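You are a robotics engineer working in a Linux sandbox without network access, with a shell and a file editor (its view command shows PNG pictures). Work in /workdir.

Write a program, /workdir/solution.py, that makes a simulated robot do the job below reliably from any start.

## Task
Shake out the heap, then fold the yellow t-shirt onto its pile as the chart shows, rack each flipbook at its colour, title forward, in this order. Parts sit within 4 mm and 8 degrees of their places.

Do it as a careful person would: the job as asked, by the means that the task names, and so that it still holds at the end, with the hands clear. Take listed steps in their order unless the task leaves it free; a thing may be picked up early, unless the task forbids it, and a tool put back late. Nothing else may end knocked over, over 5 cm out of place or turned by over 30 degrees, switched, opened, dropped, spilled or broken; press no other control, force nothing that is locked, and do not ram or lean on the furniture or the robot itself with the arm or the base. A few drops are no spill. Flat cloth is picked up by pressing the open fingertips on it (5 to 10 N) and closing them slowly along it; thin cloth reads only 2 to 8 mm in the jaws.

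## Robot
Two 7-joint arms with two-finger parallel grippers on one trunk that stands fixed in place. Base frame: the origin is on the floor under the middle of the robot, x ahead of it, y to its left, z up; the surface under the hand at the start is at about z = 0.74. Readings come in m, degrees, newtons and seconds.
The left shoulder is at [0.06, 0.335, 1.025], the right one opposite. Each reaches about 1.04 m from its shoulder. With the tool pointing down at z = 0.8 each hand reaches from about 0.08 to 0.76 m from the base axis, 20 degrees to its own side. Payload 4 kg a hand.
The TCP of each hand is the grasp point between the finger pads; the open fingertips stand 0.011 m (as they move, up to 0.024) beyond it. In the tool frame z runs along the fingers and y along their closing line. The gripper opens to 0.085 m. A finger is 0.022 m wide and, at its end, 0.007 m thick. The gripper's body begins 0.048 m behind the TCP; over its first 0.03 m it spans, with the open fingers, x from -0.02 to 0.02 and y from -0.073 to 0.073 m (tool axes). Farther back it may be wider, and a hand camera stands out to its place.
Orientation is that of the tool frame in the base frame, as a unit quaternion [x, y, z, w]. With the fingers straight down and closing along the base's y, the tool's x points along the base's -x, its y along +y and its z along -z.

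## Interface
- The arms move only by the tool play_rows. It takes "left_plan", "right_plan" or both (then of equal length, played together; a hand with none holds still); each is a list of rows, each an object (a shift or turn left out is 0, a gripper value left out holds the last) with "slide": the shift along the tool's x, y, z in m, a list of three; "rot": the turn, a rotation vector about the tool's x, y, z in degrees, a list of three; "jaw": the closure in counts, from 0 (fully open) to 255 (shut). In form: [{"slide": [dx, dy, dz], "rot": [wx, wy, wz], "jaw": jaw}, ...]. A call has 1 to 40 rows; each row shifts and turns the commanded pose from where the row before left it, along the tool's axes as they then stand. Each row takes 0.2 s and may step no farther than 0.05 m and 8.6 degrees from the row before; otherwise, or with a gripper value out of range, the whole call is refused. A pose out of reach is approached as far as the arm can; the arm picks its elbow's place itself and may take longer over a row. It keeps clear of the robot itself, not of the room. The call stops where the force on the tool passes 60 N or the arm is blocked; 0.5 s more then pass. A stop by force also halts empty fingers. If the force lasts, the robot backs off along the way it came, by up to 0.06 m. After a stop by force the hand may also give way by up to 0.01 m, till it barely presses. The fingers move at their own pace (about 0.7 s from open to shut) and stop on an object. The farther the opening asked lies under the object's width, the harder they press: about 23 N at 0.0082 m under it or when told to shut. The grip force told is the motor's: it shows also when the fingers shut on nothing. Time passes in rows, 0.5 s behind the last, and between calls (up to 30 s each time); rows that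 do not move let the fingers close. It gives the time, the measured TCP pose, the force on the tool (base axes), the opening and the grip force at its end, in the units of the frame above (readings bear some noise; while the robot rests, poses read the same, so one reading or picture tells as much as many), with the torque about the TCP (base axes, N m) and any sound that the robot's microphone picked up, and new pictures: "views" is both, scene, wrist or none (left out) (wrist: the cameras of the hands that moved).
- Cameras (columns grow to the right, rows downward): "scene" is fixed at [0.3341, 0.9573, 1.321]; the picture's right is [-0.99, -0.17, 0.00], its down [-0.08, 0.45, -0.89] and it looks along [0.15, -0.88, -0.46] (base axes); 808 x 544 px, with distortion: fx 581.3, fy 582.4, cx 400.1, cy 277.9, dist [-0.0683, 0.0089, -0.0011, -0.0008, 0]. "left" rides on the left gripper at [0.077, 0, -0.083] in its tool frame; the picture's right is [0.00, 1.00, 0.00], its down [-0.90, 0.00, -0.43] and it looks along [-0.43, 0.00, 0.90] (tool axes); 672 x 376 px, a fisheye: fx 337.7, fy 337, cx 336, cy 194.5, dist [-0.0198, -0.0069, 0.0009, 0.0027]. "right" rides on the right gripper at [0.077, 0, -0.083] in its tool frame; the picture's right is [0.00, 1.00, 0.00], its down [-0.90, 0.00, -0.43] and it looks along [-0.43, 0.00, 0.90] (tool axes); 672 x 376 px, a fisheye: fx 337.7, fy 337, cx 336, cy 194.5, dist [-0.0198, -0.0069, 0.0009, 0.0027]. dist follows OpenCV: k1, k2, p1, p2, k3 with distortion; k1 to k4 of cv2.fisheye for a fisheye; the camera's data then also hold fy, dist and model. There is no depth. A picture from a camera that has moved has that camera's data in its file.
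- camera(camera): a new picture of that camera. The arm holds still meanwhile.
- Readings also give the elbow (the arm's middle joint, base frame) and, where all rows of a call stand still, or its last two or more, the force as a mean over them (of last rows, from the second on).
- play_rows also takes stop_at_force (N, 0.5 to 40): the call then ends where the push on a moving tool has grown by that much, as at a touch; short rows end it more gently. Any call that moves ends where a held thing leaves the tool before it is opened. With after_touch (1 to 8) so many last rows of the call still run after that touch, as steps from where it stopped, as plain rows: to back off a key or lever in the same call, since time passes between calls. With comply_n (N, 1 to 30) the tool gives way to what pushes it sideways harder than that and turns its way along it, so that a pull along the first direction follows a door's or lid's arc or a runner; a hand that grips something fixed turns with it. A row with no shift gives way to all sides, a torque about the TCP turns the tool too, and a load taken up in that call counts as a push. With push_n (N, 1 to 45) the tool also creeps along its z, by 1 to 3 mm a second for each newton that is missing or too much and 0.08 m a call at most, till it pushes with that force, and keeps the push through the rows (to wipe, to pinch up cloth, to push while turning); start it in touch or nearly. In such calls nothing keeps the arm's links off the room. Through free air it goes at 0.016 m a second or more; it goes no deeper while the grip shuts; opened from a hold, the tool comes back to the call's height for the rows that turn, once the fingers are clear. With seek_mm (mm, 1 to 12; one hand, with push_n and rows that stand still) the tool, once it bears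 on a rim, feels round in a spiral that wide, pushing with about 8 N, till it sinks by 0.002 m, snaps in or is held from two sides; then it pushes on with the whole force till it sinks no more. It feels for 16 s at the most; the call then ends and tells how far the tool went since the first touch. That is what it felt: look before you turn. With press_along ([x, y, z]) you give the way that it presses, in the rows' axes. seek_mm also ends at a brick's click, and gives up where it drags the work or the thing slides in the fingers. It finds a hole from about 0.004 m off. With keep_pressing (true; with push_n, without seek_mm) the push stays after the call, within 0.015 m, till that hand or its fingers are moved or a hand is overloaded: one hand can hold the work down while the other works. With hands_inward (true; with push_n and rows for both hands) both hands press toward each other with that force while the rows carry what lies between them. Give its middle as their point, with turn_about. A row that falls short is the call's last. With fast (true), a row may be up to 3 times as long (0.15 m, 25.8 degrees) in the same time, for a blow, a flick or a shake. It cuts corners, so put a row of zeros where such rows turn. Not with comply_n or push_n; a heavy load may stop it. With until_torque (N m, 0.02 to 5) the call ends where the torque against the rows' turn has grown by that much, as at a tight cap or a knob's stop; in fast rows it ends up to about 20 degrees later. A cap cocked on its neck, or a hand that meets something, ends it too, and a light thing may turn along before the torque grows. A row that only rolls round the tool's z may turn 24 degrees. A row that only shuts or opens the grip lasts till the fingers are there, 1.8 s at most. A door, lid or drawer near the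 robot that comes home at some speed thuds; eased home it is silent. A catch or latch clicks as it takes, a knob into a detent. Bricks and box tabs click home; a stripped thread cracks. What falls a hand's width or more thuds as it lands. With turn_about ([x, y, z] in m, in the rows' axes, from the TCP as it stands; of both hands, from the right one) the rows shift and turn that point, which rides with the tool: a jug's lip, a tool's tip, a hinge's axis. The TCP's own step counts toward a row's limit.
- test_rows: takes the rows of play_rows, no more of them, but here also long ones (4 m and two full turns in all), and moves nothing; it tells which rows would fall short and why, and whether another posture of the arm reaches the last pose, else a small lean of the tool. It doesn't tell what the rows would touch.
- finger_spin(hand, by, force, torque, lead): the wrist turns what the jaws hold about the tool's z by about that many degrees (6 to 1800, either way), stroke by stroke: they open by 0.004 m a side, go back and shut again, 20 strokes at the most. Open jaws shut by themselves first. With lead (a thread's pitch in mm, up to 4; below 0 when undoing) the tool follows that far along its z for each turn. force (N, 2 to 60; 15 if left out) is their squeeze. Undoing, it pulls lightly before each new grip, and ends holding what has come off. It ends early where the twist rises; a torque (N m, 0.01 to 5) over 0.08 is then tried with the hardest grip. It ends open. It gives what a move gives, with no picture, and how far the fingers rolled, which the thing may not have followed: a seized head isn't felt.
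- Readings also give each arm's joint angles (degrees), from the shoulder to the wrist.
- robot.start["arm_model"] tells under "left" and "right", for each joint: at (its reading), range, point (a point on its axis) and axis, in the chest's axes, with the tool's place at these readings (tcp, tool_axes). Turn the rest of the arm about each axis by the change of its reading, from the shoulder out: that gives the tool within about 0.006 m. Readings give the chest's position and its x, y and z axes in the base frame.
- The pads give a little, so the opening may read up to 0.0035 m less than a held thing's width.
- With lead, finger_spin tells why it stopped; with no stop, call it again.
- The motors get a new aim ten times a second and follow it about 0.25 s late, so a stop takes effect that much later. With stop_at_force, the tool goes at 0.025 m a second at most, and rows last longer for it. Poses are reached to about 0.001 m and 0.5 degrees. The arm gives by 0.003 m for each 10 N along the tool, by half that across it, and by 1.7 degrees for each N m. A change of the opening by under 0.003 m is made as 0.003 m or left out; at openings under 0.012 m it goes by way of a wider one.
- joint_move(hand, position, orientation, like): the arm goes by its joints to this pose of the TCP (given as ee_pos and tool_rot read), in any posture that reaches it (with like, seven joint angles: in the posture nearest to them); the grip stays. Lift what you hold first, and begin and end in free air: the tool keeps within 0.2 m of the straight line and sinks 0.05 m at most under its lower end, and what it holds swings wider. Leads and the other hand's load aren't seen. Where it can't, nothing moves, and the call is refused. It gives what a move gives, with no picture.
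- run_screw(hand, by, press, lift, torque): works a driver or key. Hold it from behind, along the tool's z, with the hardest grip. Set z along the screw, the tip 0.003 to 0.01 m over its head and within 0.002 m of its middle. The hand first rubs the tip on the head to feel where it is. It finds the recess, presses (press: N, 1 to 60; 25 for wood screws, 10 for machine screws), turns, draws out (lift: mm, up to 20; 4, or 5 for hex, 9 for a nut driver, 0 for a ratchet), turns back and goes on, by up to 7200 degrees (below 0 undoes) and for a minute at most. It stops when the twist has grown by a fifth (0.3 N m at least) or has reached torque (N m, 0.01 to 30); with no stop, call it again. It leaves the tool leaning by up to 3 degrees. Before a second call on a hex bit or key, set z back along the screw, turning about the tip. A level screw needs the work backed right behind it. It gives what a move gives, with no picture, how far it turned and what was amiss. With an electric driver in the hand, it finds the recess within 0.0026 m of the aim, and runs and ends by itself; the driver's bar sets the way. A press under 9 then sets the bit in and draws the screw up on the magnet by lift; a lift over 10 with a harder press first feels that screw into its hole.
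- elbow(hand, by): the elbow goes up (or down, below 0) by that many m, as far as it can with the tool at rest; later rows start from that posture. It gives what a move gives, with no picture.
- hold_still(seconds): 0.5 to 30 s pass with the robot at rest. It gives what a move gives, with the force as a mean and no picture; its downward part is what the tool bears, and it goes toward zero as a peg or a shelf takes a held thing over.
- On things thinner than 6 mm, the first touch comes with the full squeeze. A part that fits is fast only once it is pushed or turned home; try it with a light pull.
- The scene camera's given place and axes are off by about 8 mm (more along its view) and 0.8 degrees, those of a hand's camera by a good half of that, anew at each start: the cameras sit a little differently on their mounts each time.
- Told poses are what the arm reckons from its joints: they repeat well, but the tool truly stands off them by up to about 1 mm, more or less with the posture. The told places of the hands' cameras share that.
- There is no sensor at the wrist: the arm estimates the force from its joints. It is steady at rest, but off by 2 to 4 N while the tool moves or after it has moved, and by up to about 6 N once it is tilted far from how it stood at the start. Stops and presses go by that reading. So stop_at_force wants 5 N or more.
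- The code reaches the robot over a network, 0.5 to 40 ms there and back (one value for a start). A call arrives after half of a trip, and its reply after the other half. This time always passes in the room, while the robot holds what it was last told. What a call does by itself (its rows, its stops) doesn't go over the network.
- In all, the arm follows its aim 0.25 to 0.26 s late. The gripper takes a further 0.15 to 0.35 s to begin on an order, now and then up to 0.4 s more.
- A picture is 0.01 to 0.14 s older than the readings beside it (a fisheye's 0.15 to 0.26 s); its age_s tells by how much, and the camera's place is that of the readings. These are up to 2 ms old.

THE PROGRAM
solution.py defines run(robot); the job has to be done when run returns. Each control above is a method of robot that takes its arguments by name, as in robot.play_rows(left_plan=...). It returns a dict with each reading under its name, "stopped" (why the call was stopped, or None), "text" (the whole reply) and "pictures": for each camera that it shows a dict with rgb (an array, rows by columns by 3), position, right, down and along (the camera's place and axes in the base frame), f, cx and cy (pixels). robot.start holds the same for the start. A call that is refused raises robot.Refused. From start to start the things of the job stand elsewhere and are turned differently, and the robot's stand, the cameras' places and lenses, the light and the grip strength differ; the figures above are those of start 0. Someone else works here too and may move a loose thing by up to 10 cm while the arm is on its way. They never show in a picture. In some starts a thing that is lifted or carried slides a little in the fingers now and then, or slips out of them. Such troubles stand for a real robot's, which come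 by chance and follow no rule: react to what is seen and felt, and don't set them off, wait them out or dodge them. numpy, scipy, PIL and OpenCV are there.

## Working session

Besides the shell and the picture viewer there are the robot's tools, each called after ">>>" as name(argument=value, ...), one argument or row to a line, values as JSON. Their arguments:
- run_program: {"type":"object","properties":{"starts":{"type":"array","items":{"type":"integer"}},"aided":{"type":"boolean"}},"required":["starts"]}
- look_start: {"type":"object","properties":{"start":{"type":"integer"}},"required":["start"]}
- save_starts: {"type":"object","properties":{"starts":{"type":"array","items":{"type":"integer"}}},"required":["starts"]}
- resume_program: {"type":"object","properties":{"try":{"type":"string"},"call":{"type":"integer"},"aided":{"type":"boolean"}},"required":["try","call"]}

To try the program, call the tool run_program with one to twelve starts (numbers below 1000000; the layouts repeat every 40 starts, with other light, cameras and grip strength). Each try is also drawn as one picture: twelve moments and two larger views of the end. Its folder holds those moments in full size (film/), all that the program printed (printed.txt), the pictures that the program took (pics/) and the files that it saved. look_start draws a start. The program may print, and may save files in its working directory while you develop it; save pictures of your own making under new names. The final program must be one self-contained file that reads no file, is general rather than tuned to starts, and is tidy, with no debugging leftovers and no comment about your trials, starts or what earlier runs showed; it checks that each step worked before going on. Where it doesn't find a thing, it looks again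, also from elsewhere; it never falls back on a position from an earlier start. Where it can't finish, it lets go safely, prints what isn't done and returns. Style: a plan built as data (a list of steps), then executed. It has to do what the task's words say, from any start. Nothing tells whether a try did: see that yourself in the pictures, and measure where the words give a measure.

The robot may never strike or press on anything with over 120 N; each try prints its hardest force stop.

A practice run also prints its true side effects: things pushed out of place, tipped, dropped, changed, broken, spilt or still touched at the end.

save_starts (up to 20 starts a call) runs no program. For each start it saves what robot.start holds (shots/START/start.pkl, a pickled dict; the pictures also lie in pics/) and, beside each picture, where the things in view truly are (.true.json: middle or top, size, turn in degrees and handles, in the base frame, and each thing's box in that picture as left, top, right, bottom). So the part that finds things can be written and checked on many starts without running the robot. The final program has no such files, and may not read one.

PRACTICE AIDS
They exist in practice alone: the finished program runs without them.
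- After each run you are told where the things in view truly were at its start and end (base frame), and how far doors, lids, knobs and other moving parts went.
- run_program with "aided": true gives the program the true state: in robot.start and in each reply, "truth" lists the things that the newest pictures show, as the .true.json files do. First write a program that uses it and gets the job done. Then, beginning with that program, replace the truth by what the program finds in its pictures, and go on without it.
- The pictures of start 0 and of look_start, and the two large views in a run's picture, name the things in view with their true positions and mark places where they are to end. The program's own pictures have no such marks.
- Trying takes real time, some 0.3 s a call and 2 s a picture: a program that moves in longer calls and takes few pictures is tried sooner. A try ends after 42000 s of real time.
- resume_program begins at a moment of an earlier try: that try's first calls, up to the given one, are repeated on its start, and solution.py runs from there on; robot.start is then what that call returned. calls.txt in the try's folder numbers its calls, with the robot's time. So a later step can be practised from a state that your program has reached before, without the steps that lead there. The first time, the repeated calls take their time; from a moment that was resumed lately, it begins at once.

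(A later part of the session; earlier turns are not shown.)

```bash
cd /workdir; ls runs | tail -30; wc -l src/parts/*.py
```

```text
033_start226
033_start227
034_start103
034_start170
034_start171
034_start172
034_start173
034_start174
034_start200
034_start203
034_start206
034_start207
034_start209
034_start61
035_start18
035_start58
036_start18
036_start98
037_start124
037_start130
037_start132
037_start138
037_start144
037_start148
037_start149
037_start152
037_start156
037_start158
037_start159
037_start178
   53 src/parts/00_head.py
  143 src/parts/10_geometry.py
  104 src/parts/20_view.py
  109 src/parts/30_rig.py
  159 src/parts/40_findrack.py
  103 src/parts/45_findfallen.py
  143 src/parts/50_findshirt.py
  151 src/parts/60_survey.py
  126 src/parts/62_cloth.py
   45 src/parts/63_pile.py
  139 src/parts/64_spread.py
  195 src/parts/66_fold.py
  143 src/parts/70_books.py
  145 src/parts/75_fallen.py
   64 src/parts/90_plan.py
 1822 total
```

```bash
cd /workdir; cat src/parts/00_head.py src/parts/10_geometry.py src/parts/20_view.py src/parts/30_rig.py
```

```text
"""Shake out, fold and stack the t-shirt, then rack the flipbooks by colour."""
import itertools
from collections import Counter, namedtuple
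from functools import partial

import cv2
import numpy as np
from scipy import ndimage
from scipy.optimize import least_squares
from scipy.spatial.transform import Rotation

HANDS = ("left", "right")
SIDE = {"left": 1, "right": -1}
OTHER = {"left": "right", "right": "left"}
UP = np.array([0.0, 0.0, 1.0])
TABLE = 0.74

# The robot. Tool axes: z along the fingers, y along their closing line, camera on the +x side.
SHOULDER = {hand: np.array([0.06, 0.335 * SIDE[hand], 1.025]) for hand in HANDS}
UPPER_ARM, FOREARM, WRIST_TO_TCP = 0.4208, 0.3143, 0.3095
ARM_FOLDED, ARM_SPAN, WRIST_BEND, WRIST_TURN = 0.275, 0.70, 106.0, 165.0
FINGER_TIP = 0.022
CAMERA_PLACE = np.array([0.077, 0.0, -0.083])
CAMERA_AXES = np.array([[0, 1, 0], [-0.9034, 0, -0.4288], [-0.4288, 0, 0.9034]]).T
MOUNT_ERROR = np.repeat([0.003, 0.005], 3)     # the usual shift and turn of a camera from its told place
FINGER_IN_PICTURE = np.array([(35, 380), (75, 295), (130, 280), (185, 228), (238, 228), (240, 310), (205, 380)])
OPEN, SHUT = 0, 255

# The shirt, lying flat and as the chart folds it, and its pile.
SHIRT_LONG, BODY_HALF, COLLAR_HALF, SLEEVE_AT = 0.425, 0.153, 0.05, 0.14
FOLDED_LONG, FOLDED_HALF = 0.22, 0.091
PILE_TOP = TABLE + 0.051
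BOARD_HALF = 0.115      # half the width of the pile's board
BESIDE_PILE = 0.148     # from the pile's middle to where open fingers clear its board

# The rack, in a frame between the dots of its middle tier: (ahead, left, height) of each colour dot.
BOARD_TOP = TABLE + 0.009
TIER_DEEP, TIER_HIGH = 0.044, 0.02
DOTS = np.array([(TIER_DEEP * (tier - 1), 0.038 * side, BOARD_TOP + 0.009 + TIER_HIGH * tier)
                 for tier in range(3) for side in (1, -1)])
UNKNOWN = (None,) * len(DOTS)     # the dots' colours before they are seen
RACK_HALF, BOARD_ENDS, HOLDER_TOP, TABLE_EDGE = 0.078, (-0.225, 0.077), BOARD_TOP + 0.012, -0.26
DOT_RADIUS, DOT_TO_POCKET, POCKET_DEPTH = 0.0062, 0.0205, 0.016
BOOK_THICK, BOOK_WIDE, BOOK_TALL = BOOK_SIZE = np.array([0.012, 0.056, 0.104])
BOOK_HANGS = BOOK_TALL - 0.012     # from the grip to the foot


class Trouble(Exception):
    """A step did not work out."""


class Missed(Trouble):
    """The fingers came up empty, and the work lies as it did."""
# ---------------------------------------------------------------- geometry

def vec(*values):
    return np.array(values, float)


def unit(v):
    return np.asarray(v, float) / np.linalg.norm(v)


def grid(*steps):
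    return np.stack(np.meshgrid(*steps), -1).reshape(-1, len(steps))


def at_height(point, z):
    return vec(point[0], point[1], z)


def turn(axis, degrees):
    i, j = {"x": (1, 2), "y": (2, 0), "z": (0, 1)}[axis]
    matrix, angle = np.eye(3), np.radians(degrees)
    matrix[i, i] = matrix[j, j] = np.cos(angle)
    matrix[j, i], matrix[i, j] = np.sin(angle), -np.sin(angle)
    return matrix


def heading_of(v):
    return float(np.degrees(np.arctan2(v[1], v[0])))


def towards(heading):
    return turn("z", heading)[:, 0]


def wrap(degrees):
    return (degrees + 180.0) % 360.0 - 180.0


class Frame:
    """An upright frame: `ahead` runs along its heading, `left` across it."""

    def __init__(self, origin, heading=0.0):
        self.origin, self.heading = at_height(origin, 0.0), float(heading)
        self.axes = turn("z", heading)

    def point(self, ahead, left=0.0, z=TABLE):
        return self.origin + np.stack(np.broadcast_arrays(ahead, left, z), -1) @ self.axes.T

    def local(self, points):
        return (np.asarray(points)[..., :2] - self.origin[:2]) @ self.axes[:2, :2]

    def moved(self, ahead, left=0.0, by=0.0):
        return Frame(self.point(ahead, left), self.heading + by)


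def facing(heading, lean=0.0, roll=0.0):
    """Fingers down, tilted by `lean` toward `heading` and by `roll` to its left; the camera leads."""
    return turn("z", heading) @ turn("x", roll) @ turn("y", -lean) @ np.diag([1.0, -1.0, -1.0])


def tilted(axes, heading, by):
    """The same tool with its fingers swung further toward `heading`."""
    return turn("z", heading) @ turn("y", -by) @ turn("z", -heading) @ axes


def bearing(hand, point):
    return heading_of(point - SHOULDER[hand])


def stretch(hand, place, axes):
    """How far the wrist is from the shoulder at this tool pose."""
    return np.linalg.norm(place - WRIST_TO_TCP * axes[:, 2] - SHOULDER[hand])


def tips_at(point, axes, clear=0.0):
    """The tool pose that puts the lowest edge of the fingertips `clear` above a point."""
    return point - FINGER_TIP * axes[:, 2] + (0.011 * abs(axes[2, 0]) + clear) * UP, axes


def lean_for(hand, points, heading, liked=0):
    """The lean toward `heading`, nearest to the liked one, with which the fingertips reach all the points."""
    for lean in sorted(range(-20, 70), key=lambda lean: abs(lean - liked)):
        if all(ARM_FOLDED < stretch(hand, *tips_at(point, facing(heading, lean))) < ARM_SPAN for point in points):
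            return lean
    return 70


def sight(hand, place, target, heading=0.0):
    """The tool pose whose camera looks at `target` from `place`, or from as near it as the arm gets."""
    place = np.array(place, float)
    for _ in range(80):
        along = unit(target - place)
        right = unit(np.cross(along, towards(heading)))
        axes = np.array([right, np.cross(along, right), along]).T @ CAMERA_AXES.T
        tcp = place - axes @ CAMERA_PLACE
        span = stretch(hand, tcp, axes)
        if ARM_FOLDED < span < ARM_SPAN:
            break
        place += 0.01 * towards(bearing(hand, place)) * (1 if span <= ARM_FOLDED else -1)
    return tcp, axes


def elbow_up(hand, place, axes):
    """The joint angles that give a tool pose with the elbow on top."""
    wrist = place - WRIST_TO_TCP * axes[:, 2] - SHOULDER[hand]
    span = np.linalg.norm(wrist)

    def corner(a, b, opposite):
        return np.degrees(np.arccos(np.clip((a * a + b * b - opposite ** 2) / (2 * a * b), -1, 1)))

    swing = heading_of(wrist)
    shoulder = np.degrees(np.arccos(wrist[2] / span)) - corner(UPPER_ARM, span, FOREARM)
    elbow = 180.0 - corner(UPPER_ARM, FOREARM, span)
    wrist_turn = (turn("z", swing) @ turn("y", shoulder + elbow)).T @ axes @ turn("z", 180)
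    roll = heading_of(wrist_turn[:, 2])
    roll = roll if abs(roll) < 100 else wrap(roll + 180)
    rest = turn("z", -roll) @ wrist_turn
    pitch, spin = heading_of(rest[[2, 0], 2]), heading_of(rest[1, [1, 0]])
    side = SIDE[hand]
    return [float(angle) for angle in (-side * swing, shoulder, 0, elbow, side * roll, pitch, side * spin)]


def reaches(hand, place, axes):
    if not ARM_FOLDED < stretch(hand, place, axes) < ARM_SPAN:
        return False
    bend, spin = elbow_up(hand, place, axes)[5:]
    return -WRIST_BEND / 2 < bend < WRIST_BEND and abs(spin) < WRIST_TURN


def within_reach(hand, point, axes, give=0.0):
    """The pose with the fingertips at a point, tilted from `axes` no more than the arm needs.

    With `give`, the point may come that much nearer to the shoulder."""
    heading = bearing(hand, point)
    for nearer in np.arange(0.0, give + 0.001, 0.02):
        for by in sorted(range(-40, 86, 2), key=abs):
            pose = tips_at(point - nearer * towards(heading), tilted(axes, heading, by))
            downward = -pose[1][2, 2]
            span = ARM_SPAN + (0.02 if downward < 0.35 else 0.0)
            if downward > 0.05 and ARM_FOLDED < stretch(hand, *pose) < span:
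                if abs(elbow_up(hand, *pose)[5]) < WRIST_BEND:
                    return pose
    raise Trouble(f"the {hand} hand cannot reach {np.round(point, 2)}")
# ---------------------------------------------------------------- pictures

def tint_of(colours):
    """How yellow each colour is."""
    red, green, blue = np.moveaxis(colours + 4.0, -1, 0)
    return np.log(np.sqrt(red * green) / blue)


class View:
    """A hand camera's picture. `mount` is that camera's shift and turn from its told place."""

    def __init__(self, picture, mount):
        self.rgb = np.asarray(picture["rgb"])
        self.mount = mount
        self.told_place = np.array(picture["position"], float)
        self.told_axes = np.array([picture["right"], picture["down"], picture["along"]], float).T
        self.focal = vec(picture["f"], picture["fy"])
        self.middle = vec(picture["cx"], picture["cy"])
        self.lens = np.append(np.asarray(picture["dist"], float)[::-1], 1.0)
        self.free = np.ones(self.rgb.shape[:2], np.uint8)
        mirrored = FINGER_IN_PICTURE * (-1, 1) + (self.rgb.shape[1], 0)
        cv2.fillPoly(self.free, [FINGER_IN_PICTURE, mirrored], 0)
        smooth = cv2.blur(self.rgb, (3, 3))
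        self.free[(tint_of(smooth) > 0.7) & (smooth[..., 0] > 110)] = 1

    @property
    def place(self):
        return self.told_place + self.told_axes @ self.mount[:3]

    @property
    def axes(self):
        return self.told_axes @ Rotation.from_rotvec(self.mount[3:]).as_matrix()

    def pixels(self, points):
        seen = (points - self.place) @ self.axes
        radius = np.linalg.norm(seen[..., :2], axis=-1, keepdims=True) + 1e-9
        angle = np.arctan2(radius, seen[..., 2:])
        bent = angle * np.polyval(self.lens, np.minimum(angle, 1.4) ** 2)
        return self.middle + self.focal * seen[..., :2] * bent / radius

    def rays(self, pixels):
        flat = (np.asarray(pixels, float) - self.middle) / self.focal
        bent = np.linalg.norm(flat, axis=-1, keepdims=True) + 1e-9
        angle = bent
        for _ in range(4):
            angle = bent / np.polyval(self.lens, angle ** 2)
        return np.concatenate([flat / bent * np.sin(angle), np.cos(angle)], -1) @ self.axes.T

    def hide(self, frame, ahead, left, top):
        """Leave out the part of the picture that a box on the table takes up."""
        steps = np.linspace(-1, 1, 5)
        box = frame.point(ahead * steps[:, None, None], left * steps[None, :, None], vec(TABLE, top))
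        corners = np.clip(self.pixels(box).reshape(-1, 2), -2000, 2000).astype(np.int32)
        cv2.fillConvexPoly(self.free, cv2.convexHull(corners), 0)

    def sample(self, points):
        """The colours at a grid of points, and which of them are in the picture, clear of the fingers."""
        where = self.pixels(points).astype(np.float32)
        colours = cv2.remap(self.rgb.astype(np.float32), where, None, cv2.INTER_LINEAR)
        return colours, cv2.remap(self.free, where, None, cv2.INTER_NEAREST) > 0


class Patch:
    """A level grid of points about a frame's origin: rows run ahead, columns to the left."""

    def __init__(self, frame, ahead, left, z, pitch):
        self.frame, self.z, self.pitch = frame, z, pitch
        self.ahead = pitch * np.arange(-round(ahead / pitch), round(ahead / pitch) + 1)
        self.left = pitch * np.arange(-round(left / pitch), round(left / pitch) + 1)
        self.points = frame.point(self.ahead[:, None], self.left[None, :], z)

    def point(self, row, column):
        return self.frame.point(self.ahead[0] + self.pitch * row, self.left[0] + self.pitch * column, self.z)


def calibrate_by_features(views):
    """Fit the views' common mount so that the rays to features which two of them show meet."""
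    mount, sift, matcher = views[0].mount, cv2.SIFT_create(contrastThreshold=0.015), cv2.BFMatcher()
    features = [sift.detectAndCompute(cv2.cvtColor(view.rgb, cv2.COLOR_RGB2GRAY), view.free) for view in views]
    pairs = []
    for i, j in itertools.combinations(range(len(views)), 2):
        (spots_i, marks_i), (spots_j, marks_j) = features[i], features[j]
        if min(len(spots_i), len(spots_j)) < 2:
            continue
        good = [a for a, b in matcher.knnMatch(marks_i, marks_j, k=2) if a.distance < 0.75 * b.distance]
        if good:
            pairs.append((views[i], np.array([spots_i[m.queryIdx].pt for m in good]),
                          views[j], np.array([spots_j[m.trainIdx].pt for m in good])))

    def misses(scaled):
        mount[:] = scaled * MOUNT_ERROR
        found = [scaled]
        for a, pixels_a, b, pixels_b in pairs:
            base = unit(b.place - a.place)
            normal_a, normal_b = np.cross(base, a.rays(pixels_a)), np.cross(base, b.rays(pixels_b))
            spread = np.sqrt(np.sum(normal_a ** 2 + normal_b ** 2, 1))
            found.append(a.focal[0] * np.cross(normal_a, normal_b) @ base / spread)
        return np.concatenate(found)

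    scaled = np.zeros(6)
    for tolerance in (3.0, 1.0, 0.5):
        scaled = least_squares(misses, scaled, loss="cauchy", f_scale=tolerance).x
    sound = np.sum(np.abs(misses(scaled)[6:]) < 1.0) >= 40 and np.abs(scaled).max() < 5.0
    mount[:] = scaled * MOUNT_ERROR * sound
# ---------------------------------------------------------------- arms

def jaw_for(opening):
    return int(np.clip(230 - 2640 * opening, OPEN, SHUT))


class Rig:
    """The robot's controls in terms of base-frame poses: a pose is (place, axes)."""

    def __init__(self, robot):
        self.robot = robot
        self.state = dict(robot.start)
        self.mounts = {hand: np.zeros(6) for hand in HANDS}
        self.aims = {}

    def call(self, control, **arguments):
        try:
            reply = getattr(self.robot, control)(**arguments)
        except self.robot.Refused as refusal:
            raise Trouble(f"{control} was refused: {refusal}") from refusal
        self.state.update(reply)
        return reply

    def pose(self, hand):
        return vec(*self.state[hand + "_ee_pos"]), Rotation.from_quat(self.state[hand + "_tool_rot"]).as_matrix()

    def opening(self, hand):
        return self.state[hand + "_opening"]

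    def grips(self, hand):
        """Whether the fingers press on something thicker than cloth."""
        return self.opening(hand) > 0.008 and self.state[hand + "_gripper_force"] > 10

    def force(self, hand):
        return vec(*self.state[hand + "_ft_force"])

    def commanded(self, hand):
        """Where rows start from: an arm that presses on something stands short of its aim."""
        if hand in self.aims and np.linalg.norm(self.force(hand)) > 3.5:
            return self.aims[hand]
        return self.pose(hand)

    def follow(self, ways, step=0.045, twist=8.0, slack=0.016, **options):
        """Lead the hands together through their ways, lists of (place, axes) or (place, axes, jaw).

        Returns why a touch stopped them, if `stop_at_force` is given and one did."""
        here = {hand: self.commanded(hand) for hand in ways}
        plans = {hand: [] for hand in ways}
        for goals in zip(*ways.values()):
            legs = {hand: (goal[0] - here[hand][0], Rotation.from_matrix(here[hand][1].T @ goal[1]).as_rotvec())
                    for hand, goal in zip(ways, goals)}
            count = max(1, *(int(np.ceil(max(np.linalg.norm(shift) / step, np.degrees(np.linalg.norm(spin)) / twist)))
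                             for shift, spin in legs.values()))
            for hand, goal in zip(ways, goals):
                shift, spin = legs[hand]
                for k in range(count):
                    axes = here[hand][1] @ Rotation.from_rotvec(spin * k / count).as_matrix()
                    row = {"slide": (axes.T @ shift / count).tolist(), "rot": np.degrees(spin / count).tolist()}
                    plans[hand].append({**row, "jaw": int(goal[2])} if len(goal) > 2 else row)
                here[hand] = goal[:2]
        stopped = None
        for first in range(0, len(next(iter(plans.values()))), 40):
            rows = {hand + "_plan": plan[first:first + 40] for hand, plan in plans.items()}
            stopped = self.call("play_rows", **rows, **options).get("stopped")
            if stopped:
                break
        missed = [hand for hand in ways if np.linalg.norm(self.pose(hand)[0] - here[hand][0]) > slack]
        if not (stopped or missed):
            self.aims.update(here)
            return None
        for hand in ways:
            self.aims.pop(hand, None)
        if stopped and "stop_at_force" in options and "left the tool" not in stopped:
            return stopped
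        raise Trouble(stopped or f"the {missed[0]} hand fell short of its place")

    def move(self, goals, **options):
        return self.follow({hand: [goal] for hand, goal in goals.items()}, **options)

    def dash(self, ways):
        self.follow(ways, step=0.14, twist=20.0, slack=0.025, fast=True)

    def shifted(self, hand, shift):
        place, axes = self.pose(hand)
        return place + shift, axes

    def tips(self, hand):
        place, axes = self.pose(hand)
        return place + FINGER_TIP * axes[:, 2]

    def travel(self, hand, place, axes, slack=0.012):
        """Go through free air by the joints, which also sets the elbow back on top."""
        self.aims.pop(hand, None)
        try:
            self.call("joint_move", hand=hand, position=place.tolist(), like=elbow_up(hand, place, axes),
                      orientation=Rotation.from_matrix(axes).as_quat().tolist())
        except Trouble:
            self.move({hand: (place, axes)}, slack=slack)
        if np.linalg.norm(self.pose(hand)[0] - place) > slack:
            raise Trouble(f"the {hand} hand did not get to its place")

    def jaws(self, closures):
        self.call("play_rows", **{hand + "_plan": [{"jaw": int(jaw)}] for hand, jaw in closures.items()})

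    def look(self, hand):
        return View(self.call("camera", camera=hand)["pictures"][hand], self.mounts[hand])

    def settle(self):
        self.call("hold_still", seconds=0.5)
```

```bash
cd /workdir; cat src/parts/50_findshirt.py src/parts/60_survey.py src/parts/62_cloth.py
```

```text
# ---------------------------------------------------------------- finding the shirt and the pile

class Shape:
    """The outline of a piece of yellow cloth, seen from above."""

    def __init__(self, patch, mask, views=()):
        self.patch, self.mask, self.views = patch, mask, views
        contours = cv2.findContours(mask.astype(np.uint8), cv2.RETR_EXTERNAL, cv2.CHAIN_APPROX_NONE)[0]
        columns, rows = max(contours, key=len)[:, 0].T
        self.outline = patch.point(rows, columns)
        self.inside = patch.points[mask]
        self.centre = self.inside.mean(0)
        self.area = mask.sum() * patch.pitch ** 2

    def side_edge(self, frame, ahead, side, band=0.01):
        """How far the cloth reaches to one side of the frame's axis, that far along it."""
        local = frame.local(self.outline)
        across = side * local[np.abs(local[:, 0] - ahead) < band, 1]
        return across.max() if len(across) else 0.0

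    def end_edge(self, frame, left, end, band=0.01):
        """How far along the frame's axis the cloth's far (+1) or near (-1) end lies."""
        local = frame.local(self.outline)
        along = end * local[np.abs(local[:, 1] - left) < band, 0]
        return end * along.max() if len(along) else 0.0

    def straightened(self, frame, stations):
        """The frame moved onto the line midway between the cloth's sides at these stations."""
        middles = [(self.side_edge(frame, at, 1, 0.004) - self.side_edge(frame, at, -1, 0.004)) / 2 for at in stations]
        slope, offset = np.polyfit(stations, middles, 1)
        return frame.moved(0.0, offset, np.degrees(np.arctan(slope)))

    def long_axis(self, way):
        """The frame in the middle of the convex hull, along its length and roughly this way."""
        hull = cv2.convexHull(cv2.findNonZero(self.mask.astype(np.uint8)))
        inside = self.patch.points[cv2.fillConvexPoly(np.zeros(self.mask.shape, np.uint8), hull, 1) > 0]
        axis = np.linalg.eigh(np.cov(inside[:, :2].T))[1][:, 1]
        return Frame(inside.mean(0), heading_of(axis * np.sign(axis @ way)))

    def farthest(self, point, near=None):
        """The outline's farthest spot from a point; with `near`, of its part about that place."""
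        part = self.outline if near is None else self.outline[np.linalg.norm(self.outline - near, axis=1) < 0.1]
        return part[np.linalg.norm((part - point)[:, :2], axis=1).argmax()]

    def nearest(self, point):
        return self.inside[np.linalg.norm((self.inside - point)[:, :2], axis=1).argmin()]

    def inset(self, tip, by):
        """A point that far into the cloth from a tip of its outline."""
        near = self.inside[np.linalg.norm((self.inside - tip)[:, :2], axis=1) < 0.05]
        return at_height(tip + by * unit(at_height(near.mean(0) - tip, 0.0)), TABLE)


def yellow_shapes(views, patch):
    """The pieces of cloth that the views agree on, largest first."""
    shown, denied = np.zeros((2, *patch.points.shape[:2]), bool)
    for view in views:
        colours, seen = view.sample(patch.points)
        tint, light = tint_of(cv2.GaussianBlur(colours, (0, 0), 0.7)), colours.sum(-1)
        seen &= light > 70
        plain = seen & (tint < 0.7)
        if plain.any():
            wood = np.median(tint[plain & (light >= np.percentile(light[plain], 60))])
            glare = np.clip((colours[..., 1] - 215) / 40, 0, 1)
            yellow = tint > np.maximum(wood + 0.38 - 0.25 * glare, 0.43)
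            shown |= seen & yellow
            denied |= seen & ~yellow
    labels, count = ndimage.label(ndimage.binary_opening(shown & ~denied, np.ones((3, 3))))
    masks = [ndimage.binary_fill_holes(labels == label) for label in range(1, count + 1)
             if np.sum(labels == label) * patch.pitch ** 2 > 0.011]
    return sorted((Shape(patch, mask, views) for mask in masks), key=lambda shape: -shape.area)


def on_grey(shape):
    """The share of a shape's surroundings that is grey board."""
    ring = ndimage.binary_dilation(shape.mask, iterations=7) & ~ndimage.binary_dilation(shape.mask, iterations=2)
    colours, seen = shape.views[0].sample(shape.patch.points)
    grey = (tint_of(colours) < 0.15) & (colours.sum(-1) < 560)
    return np.sum(grey & ring & seen) / max(1, np.sum(ring & seen))


def box_of(shape, heading):
    """The frame, length and width of the smallest rectangle round a shape, turned near `heading`."""
    boxes = []
    for by in np.arange(-30, 30.1, 0.5):
        frame = Frame(shape.centre, heading + by)
        local = frame.local(shape.outline)
        low, high = local.min(0), local.max(0)
        boxes.append((frame.moved(*(low + high) / 2), *(high - low)))
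    return min(boxes, key=lambda box: box[1] * box[2])


def fit_hem(shape, headings, depth):
    """How badly a flat, free hem end fits at best, and the frame in its middle that points out of the shirt."""
    fits = []
    for heading in headings:
        frame = Frame(shape.centre, heading)
        ahead, left = frame.local(shape.outline).T
        front = np.median(ahead[ahead > ahead.max() - 0.025])
        end = ahead > front - depth
        middle, half = (left[end].max() + left[end].min()) / 2, np.ptp(left[end]) / 2
        miss = np.minimum(np.abs(ahead[end] - front), np.abs(np.abs(left[end] - middle) - BODY_HALF))
        fits.append((np.sqrt(np.mean(miss ** 2)) + 0.3 * abs(half - BODY_HALF), frame.moved(front, middle)))
    return min(fits, key=lambda fit: fit[0])


def through_collar(shape, frame):
    """The shirt's frame, turned about its hem to start midway between the collar's tips where both show."""
    local = frame.local(shape.outline)
    parts = [local[np.abs(side * local[:, 1] - COLLAR_HALF) < 0.032] for side in (1, -1)]
    if not all(len(part) for part in parts):
        return frame
    left, right = (part[part[:, 0] < part[:, 0].min() + 0.003].mean(0) for part in parts)
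    middle = frame.point(*(left + right) / 2)
    plausible = np.linalg.norm(left - right - (0.0, 2 * COLLAR_HALF)) < 0.018 and abs(left[0]) < 0.04
    return Frame(middle, heading_of(frame.point(SHIRT_LONG) - middle)) if plausible else frame


def shows_print(shape, frame):
    """Whether the drawing on the shirt's front shows, given the frame at its collar."""
    patch = Patch(frame.moved(0.165), 0.06, 0.055, shape.patch.z, 0.001)
    shares = []
    for view in shape.views:
        colours, seen = view.sample(patch.points)
        light = cv2.GaussianBlur(colours[..., :2].sum(-1), (0, 0), 0.8)
        lines = light < 0.86 * cv2.morphologyEx(light, cv2.MORPH_CLOSE, np.ones((7, 7), np.uint8))
        shares.append(np.sum(lines & seen) / max(1, seen.sum()))
    print("print share", shares)
    return max(shares) > 0.006


def flat_frame(shape, hem):
    """The frame from the collar toward the hem, if the whole body lies flat and both sleeves are out."""
    frame = shape.straightened(hem.moved(-SHIRT_LONG), np.linspace(0.25, 0.39, 8))
    collar = np.mean([shape.end_edge(frame, side * 0.05, -1, 0.02) for side in (1, -1)])
    frame = frame.moved(collar)
    length = shape.end_edge(frame, 0.0, 1, 0.1)
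    shoulders = [shape.end_edge(frame, side * 0.11, -1) for side in (1, -1)]
    sleeves = [shape.side_edge(frame, 0.13, side, 0.04) for side in (1, -1)]
    waist = [shape.side_edge(frame, at, side) for at in (0.25, 0.32) for side in (1, -1)]
    print("flat?", length, np.round(shoulders, 3), np.round(sleeves, 3), np.round(waist, 3), frame.origin, frame.heading)
    whole = abs(length - SHIRT_LONG) < 0.022 and max(shoulders) < 0.06 and min(sleeves) > BODY_HALF + 0.01
    return frame if whole and np.ptp(waist) < 0.025 else None
# ---------------------------------------------------------------- survey

# Camera places, from what they look at: ahead, left, height, and the tool's heading.
CALIBRATION_STATIONS = ((0, 0.11, 0.28, -70), (0.03, 0.06, 0.25, -30), (0, 0, 0.32, 0),
                        (0.06, -0.05, 0.25, 30), (0, -0.11, 0.28, 70))
SEARCH_STATIONS = np.array([(-0.11, 0.1, 0.27, -20), (0.12, 0.1, 0.27, -20), (0.12, -0.1, 0.27, 20),
                            (-0.11, -0.1, 0.27, 20)])


class Job:
    """The robot and what has been found out about the work."""

    def __init__(self, robot):
        self.rig = Rig(robot)
        self.rack = self.colours = self.pile = None
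        self.pile_home = None   # where the pile belongs, while it is pushed from there
        self.work = None        # frame of the free table, where the collar is to lie
        self.shirt = None       # frame of the spread shirt, from its collar toward its hem
        self.last_seen = None   # where to look for the shirt first
        self.spread = None      # its shape as it lay spread
        self.stacked = False    # whether it lies on the pile
        self.holding = set()    # the hands that have cloth in them
        self.filled = []        # for each pocket, whether it was seen to hold its book
        self.astray = Counter()     # for each pocket, how often in a row its book failed to get there
        self.random = np.random.default_rng(0)


def nearer_hand(point):
    return min(HANDS, key=lambda hand: np.linalg.norm(point - SHOULDER[hand]))


def look_down(job, hand, frame, height):
    target = frame.point(0.0)
    job.rig.travel(hand, *sight(hand, target + height * UP, target, frame.heading))
    job.rig.settle()
    return job.rig.look(hand)


def views_round(job, hand, target, stations=CALIBRATION_STATIONS):
    """Pictures of a spot from several sides."""
    views = []
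    for ahead, left, height, heading in stations:
        job.rig.travel(hand, *sight(hand, target + vec(ahead, left, height), target, heading), slack=0.1)
        job.rig.settle()
        views.append(job.rig.look(hand))
    return views


def overviews(job, hand):
    """Pictures from high above one place after another on a hand's side of the table."""
    for ahead, aside in ((0.53, 0.31), (0.5, 0.6), (0.5, 0.02), (0.75, 0.3), (0.36, 0.3)):
        yield look_down(job, hand, Frame(vec(ahead, SIDE[hand] * aside)), 0.52)


def survey_rack(job):
    for view in overviews(job, "left"):
        rough = spot_rack(view)
        if rough:
            job.work = rough.moved(-0.236, -0.35)
            park(job, "right")
            near = look_down(job, "left", rough.moved(-0.03), 0.34)
            rough = spot_rack(near)
        if rough:
            views = [view, near] + views_round(job, "left", rough.point(-0.05, 0, TABLE + 0.05))
            measured = measure_rack(near, calibrate_by_dots(views, calibrate_by_dots(views, rough)))
            if measured:
                job.rack, job.colours = measured
                return
    raise Trouble("the rack is not to be seen")


def look_at_pile(job, around, z):
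    view = look_down(job, "right", around.moved(-0.025), 0.4)
    shapes = yellow_shapes([view], Patch(around, 0.17, 0.16, z, 0.001))
    return min(shapes, key=lambda shape: np.linalg.norm(around.local(shape.centre)), default=None)


def measure_pile(job, pile):
    """The exact frame of the pile that lies about here, or None."""
    for _ in range(3):
        shape = look_at_pile(job, pile, PILE_TOP - 0.012)
        if shape is None:
            return None
        (pile, length, width), before = box_of(shape, 0.0), pile
        if np.linalg.norm(pile.origin - before.origin) < 0.006:
            break
    print("pile", pile.origin, pile.heading, length, width)
    return pile if abs(length - FOLDED_LONG) < 0.04 and abs(width - 2 * FOLDED_HALF) < 0.04 else None


def survey_pile(job):
    park(job, "left")
    for view in overviews(job, "right"):
        shapes = yellow_shapes([view], Patch(Frame(view.place), 0.4, 0.65, PILE_TOP - 0.015, 0.002))
        rough = max(shapes, key=on_grey, default=None)
        if rough is None or on_grey(rough) < 0.4:
            continue
        calibrate_by_features([view] + views_round(job, "right", rough.centre + vec(0.04, 0, 0)))
        print("right mount", job.rig.mounts["right"])
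        job.pile = measure_pile(job, Frame(rough.centre))
        if job.pile:
            job.last_seen = next((other.centre for other in shapes if other is not rough), job.pile.point(0.3))
            job.work = work_frame(job)
            return
    raise Trouble("the pile is not to be seen")


def work_frame(job):
    """The free table between pile and rack: midway, but with room for a hand beside the books."""
    gap = -job.rack.local(job.pile.origin)[1]
    return job.rack.moved(-0.236, -np.clip(gap / 2 - 0.005, 0.328, 0.36))


def park(job, hand):
    """Take a hand out to its own side of the work, unless it is there already."""
    place = job.rig.pose(hand)[0]
    if SIDE[hand] * job.work.local(place)[1] < 0.3 or place[2] < TABLE + 0.2:
        spot = job.work.point(0.22, SIDE[hand] * 0.38, TABLE + 0.3)
        job.rig.travel(hand, *within_reach(hand, spot, facing(0, 15), give=0.2))


def hide_furniture(job, view):
    view.hide(job.pile, 0.13, 0.108, PILE_TOP)
    view.hide(job.rack.moved(-0.076), 0.165, 0.08, BOARD_TOP + BOOK_TALL)
    return view


def observe(job, focus, offsets=(0.0,), height=0.5, z=TABLE + 0.008):
    """The shirt's shape from above `focus`, or None; several sideways offsets see round the fingers."""
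    eye = nearer_hand(focus)
    park(job, OTHER[eye])
    views = []
    for left in offsets:
        views.append(hide_furniture(job, look_down(job, eye, Frame(focus).moved(-0.02, left), height)))
    shapes = yellow_shapes(views, Patch(Frame(focus), 0.36, 0.42, z, 0.002))
    return shapes[0] if shapes else None


def find_shirt(job):
    """The shirt's shape, wherever it lies."""
    foci = [job.last_seen] + [job.work.point(*spot) for spot in ((0.2, 0), (0.45, -0.35), (0.45, 0.1), (0.2, 0.45))]
    for focus in foci:
        for _ in range(3):
            shape = observe(job, focus, (0.11, -0.11), z=TABLE + 0.004)
            if shape is None:
                break
            job.last_seen = shape.centre
            if np.linalg.norm((shape.centre - focus)[:2]) < 0.11:
                return shape
            focus = shape.centre
    raise Trouble("the shirt is not to be seen")
# ---------------------------------------------------------------- handling cloth

HOVER = 0.15
PINCH_JAW = 175


def has_cloth(job, hand):
    return 0.0004 < job.rig.opening(hand) < 0.025


def check_hold(job):
    for hand in job.holding:
        if not has_cloth(job, hand):
            raise Trouble(f"the {hand} hand lost the shirt")


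def press_and_pinch(job, hand, point, axes, jaw):
    """Press the open fingertips on the cloth, shut them, and shut them home just above the table."""
    rig = job.rig
    rig.follow({hand: [(*tips_at(point, axes, clear), jaw) for clear in (0.03, 0.004)]})
    rig.call("play_rows", **{hand + "_plan": [{"jaw": jaw}] * 2 + [{"jaw": SHUT}]}, push_n=7,
             press_along=(axes.T @ -UP).tolist())
    rig.aims.pop(hand, None)
    rig.move({hand: rig.shifted(hand, 0.02 * UP)})
    rig.jaws({hand: SHUT})


def pinch(job, grips, jaw=PINCH_JAW, clear=None):
    """Pinch the cloth up at {hand: (point, axes)}: by feel, or with the fingertips `clear` of the table."""
    rig = job.rig
    hovers = {hand: within_reach(hand, point + HOVER * UP, axes, give=0.06) for hand, (point, axes) in grips.items()}
    for hand in sorted(HANDS, key=lambda hand: abs(job.work.local(rig.pose(hand)[0])[1])):
        if hand in grips:
            rig.travel(hand, *hovers[hand])
        elif hand not in job.holding:
            park(job, hand)
    if clear is not None:
        rig.follow({hand: [(*tips_at(point, axes, above), jaw) for above in (0.05, clear + 0.01, clear)]
                    for hand, (point, axes) in grips.items()})
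        rig.jaws({hand: SHUT for hand in grips})
    for hand, (point, axes) in grips.items():
        for width in (min(jaw, 150), 120):
            if clear is None and width > 120 or not has_cloth(job, hand):
                press_and_pinch(job, hand, point, axes, width)
        if not has_cloth(job, hand):
            raise Missed(f"the {hand} hand got no cloth")
        job.holding.add(hand)


def carry(job, ways, quick=False):
    """Lead the holding hands along their ways and check that the cloth came along."""
    if quick:
        job.rig.dash(ways)
    else:
        job.rig.follow(ways, twist=8.4)
    check_hold(job)


def release(job, away=None, jaw=165, hands=None):
    """Open the holding hands and draw them up, each first a little along its own way `away`."""
    rig, hands = job.rig, hands or sorted(job.holding)
    job.holding -= set(hands)
    rig.jaws({hand: jaw for hand in hands})
    ways = {}
    for hand in hands:
        aside = away[hand] if away else np.zeros(3)
        rise = max(0.03, TABLE + HOVER + 0.02 - rig.tips(hand)[2])
        top = within_reach(hand, rig.tips(hand) + aside + rise * UP, rig.pose(hand)[1], give=0.1)
        ways[hand] = [rig.shifted(hand, aside + 0.02 * UP), top, (*top, OPEN)]
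    rig.follow(ways, step=0.07, twist=16.0, slack=0.03, fast=True)


def abreast(job, stations, toe=0.0):
    """Ways for both hands side by side in the work frame, through (ahead, half their distance, height, lean)."""
    return {hand: [within_reach(hand, job.work.point(ahead, SIDE[hand] * half, TABLE + height),
                                facing(job.work.heading - SIDE[hand] * toe, lean))
                   for ahead, half, height, lean in stations] for hand in HANDS}


def shake(job, stroke, times):
    """Jerk what the hands hold up and down."""
    ways = {}
    for hand in job.holding:
        high = within_reach(hand, job.rig.tips(hand) + stroke * UP, job.rig.pose(hand)[1], give=0.06)
        ways[hand] = ([high] * 2 + [job.rig.pose(hand)] * 2) * times
    carry(job, ways, quick=True)


def grip_toward(hand, point, inward, lean=12):
    """A grip whose fingers lean into the cloth as far as the arm's own direction allows."""
    heading = bearing(hand, point)
    heading += np.clip(wrap(heading_of(inward) - heading), -20, 20) * (abs(wrap(heading_of(inward) - heading)) < 90)
    return point, facing(heading, lean_for(hand, [point], heading, lean))


def lay_down(job):
    """Bring what the hands hold down: the shirt onto the free table, a book onto what is under it."""
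    rig = job.rig
    held = [hand for hand in job.holding if has_cloth(job, hand)]
    if held and max(rig.tips(hand)[2] for hand in held) > TABLE + 0.13:
        middle = np.mean([rig.tips(hand) for hand in job.holding], 0)
        spots = (job.work.point(0.36, 0, max(middle[2], TABLE + 0.3)), job.work.point(0.1, 0, TABLE + 0.07))
        rig.follow({hand: [within_reach(hand, spot + 0.7 * (rig.tips(hand) - middle), facing(0, 20), give=0.1)
                           for spot in spots] for hand in job.holding}, slack=0.05)
        job.last_seen = job.work.point(0.22)
    elif not held and rig.grips("left"):
        rig.move({"left": rig.shifted("left", (TABLE + 0.005 - rig.tips("left")[2]) * UP)}, stop_at_force=8)


def let_go(job):
    """After a trouble: put down what is held, open the hands and lift them clear."""
    rig = job.rig
    try:
        lay_down(job)
    except Trouble as trouble:
        print(f"What was held could not be put down gently: {trouble}")
    job.holding = set()
    for hand in HANDS:
        try:
            if rig.tips(hand)[2] < TABLE + HOVER + 0.03:
                rig.jaws({hand: jaw_for(rig.opening(hand) + 0.012)})
                top = within_reach(hand, at_height(rig.tips(hand), TABLE + 0.2), rig.pose(hand)[1], give=0.1)
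                rig.move({hand: top}, slack=0.05)
            rig.jaws({hand: OPEN})
        except Trouble as trouble:
            print(f"The {hand} hand could not be drawn back: {trouble}")
```

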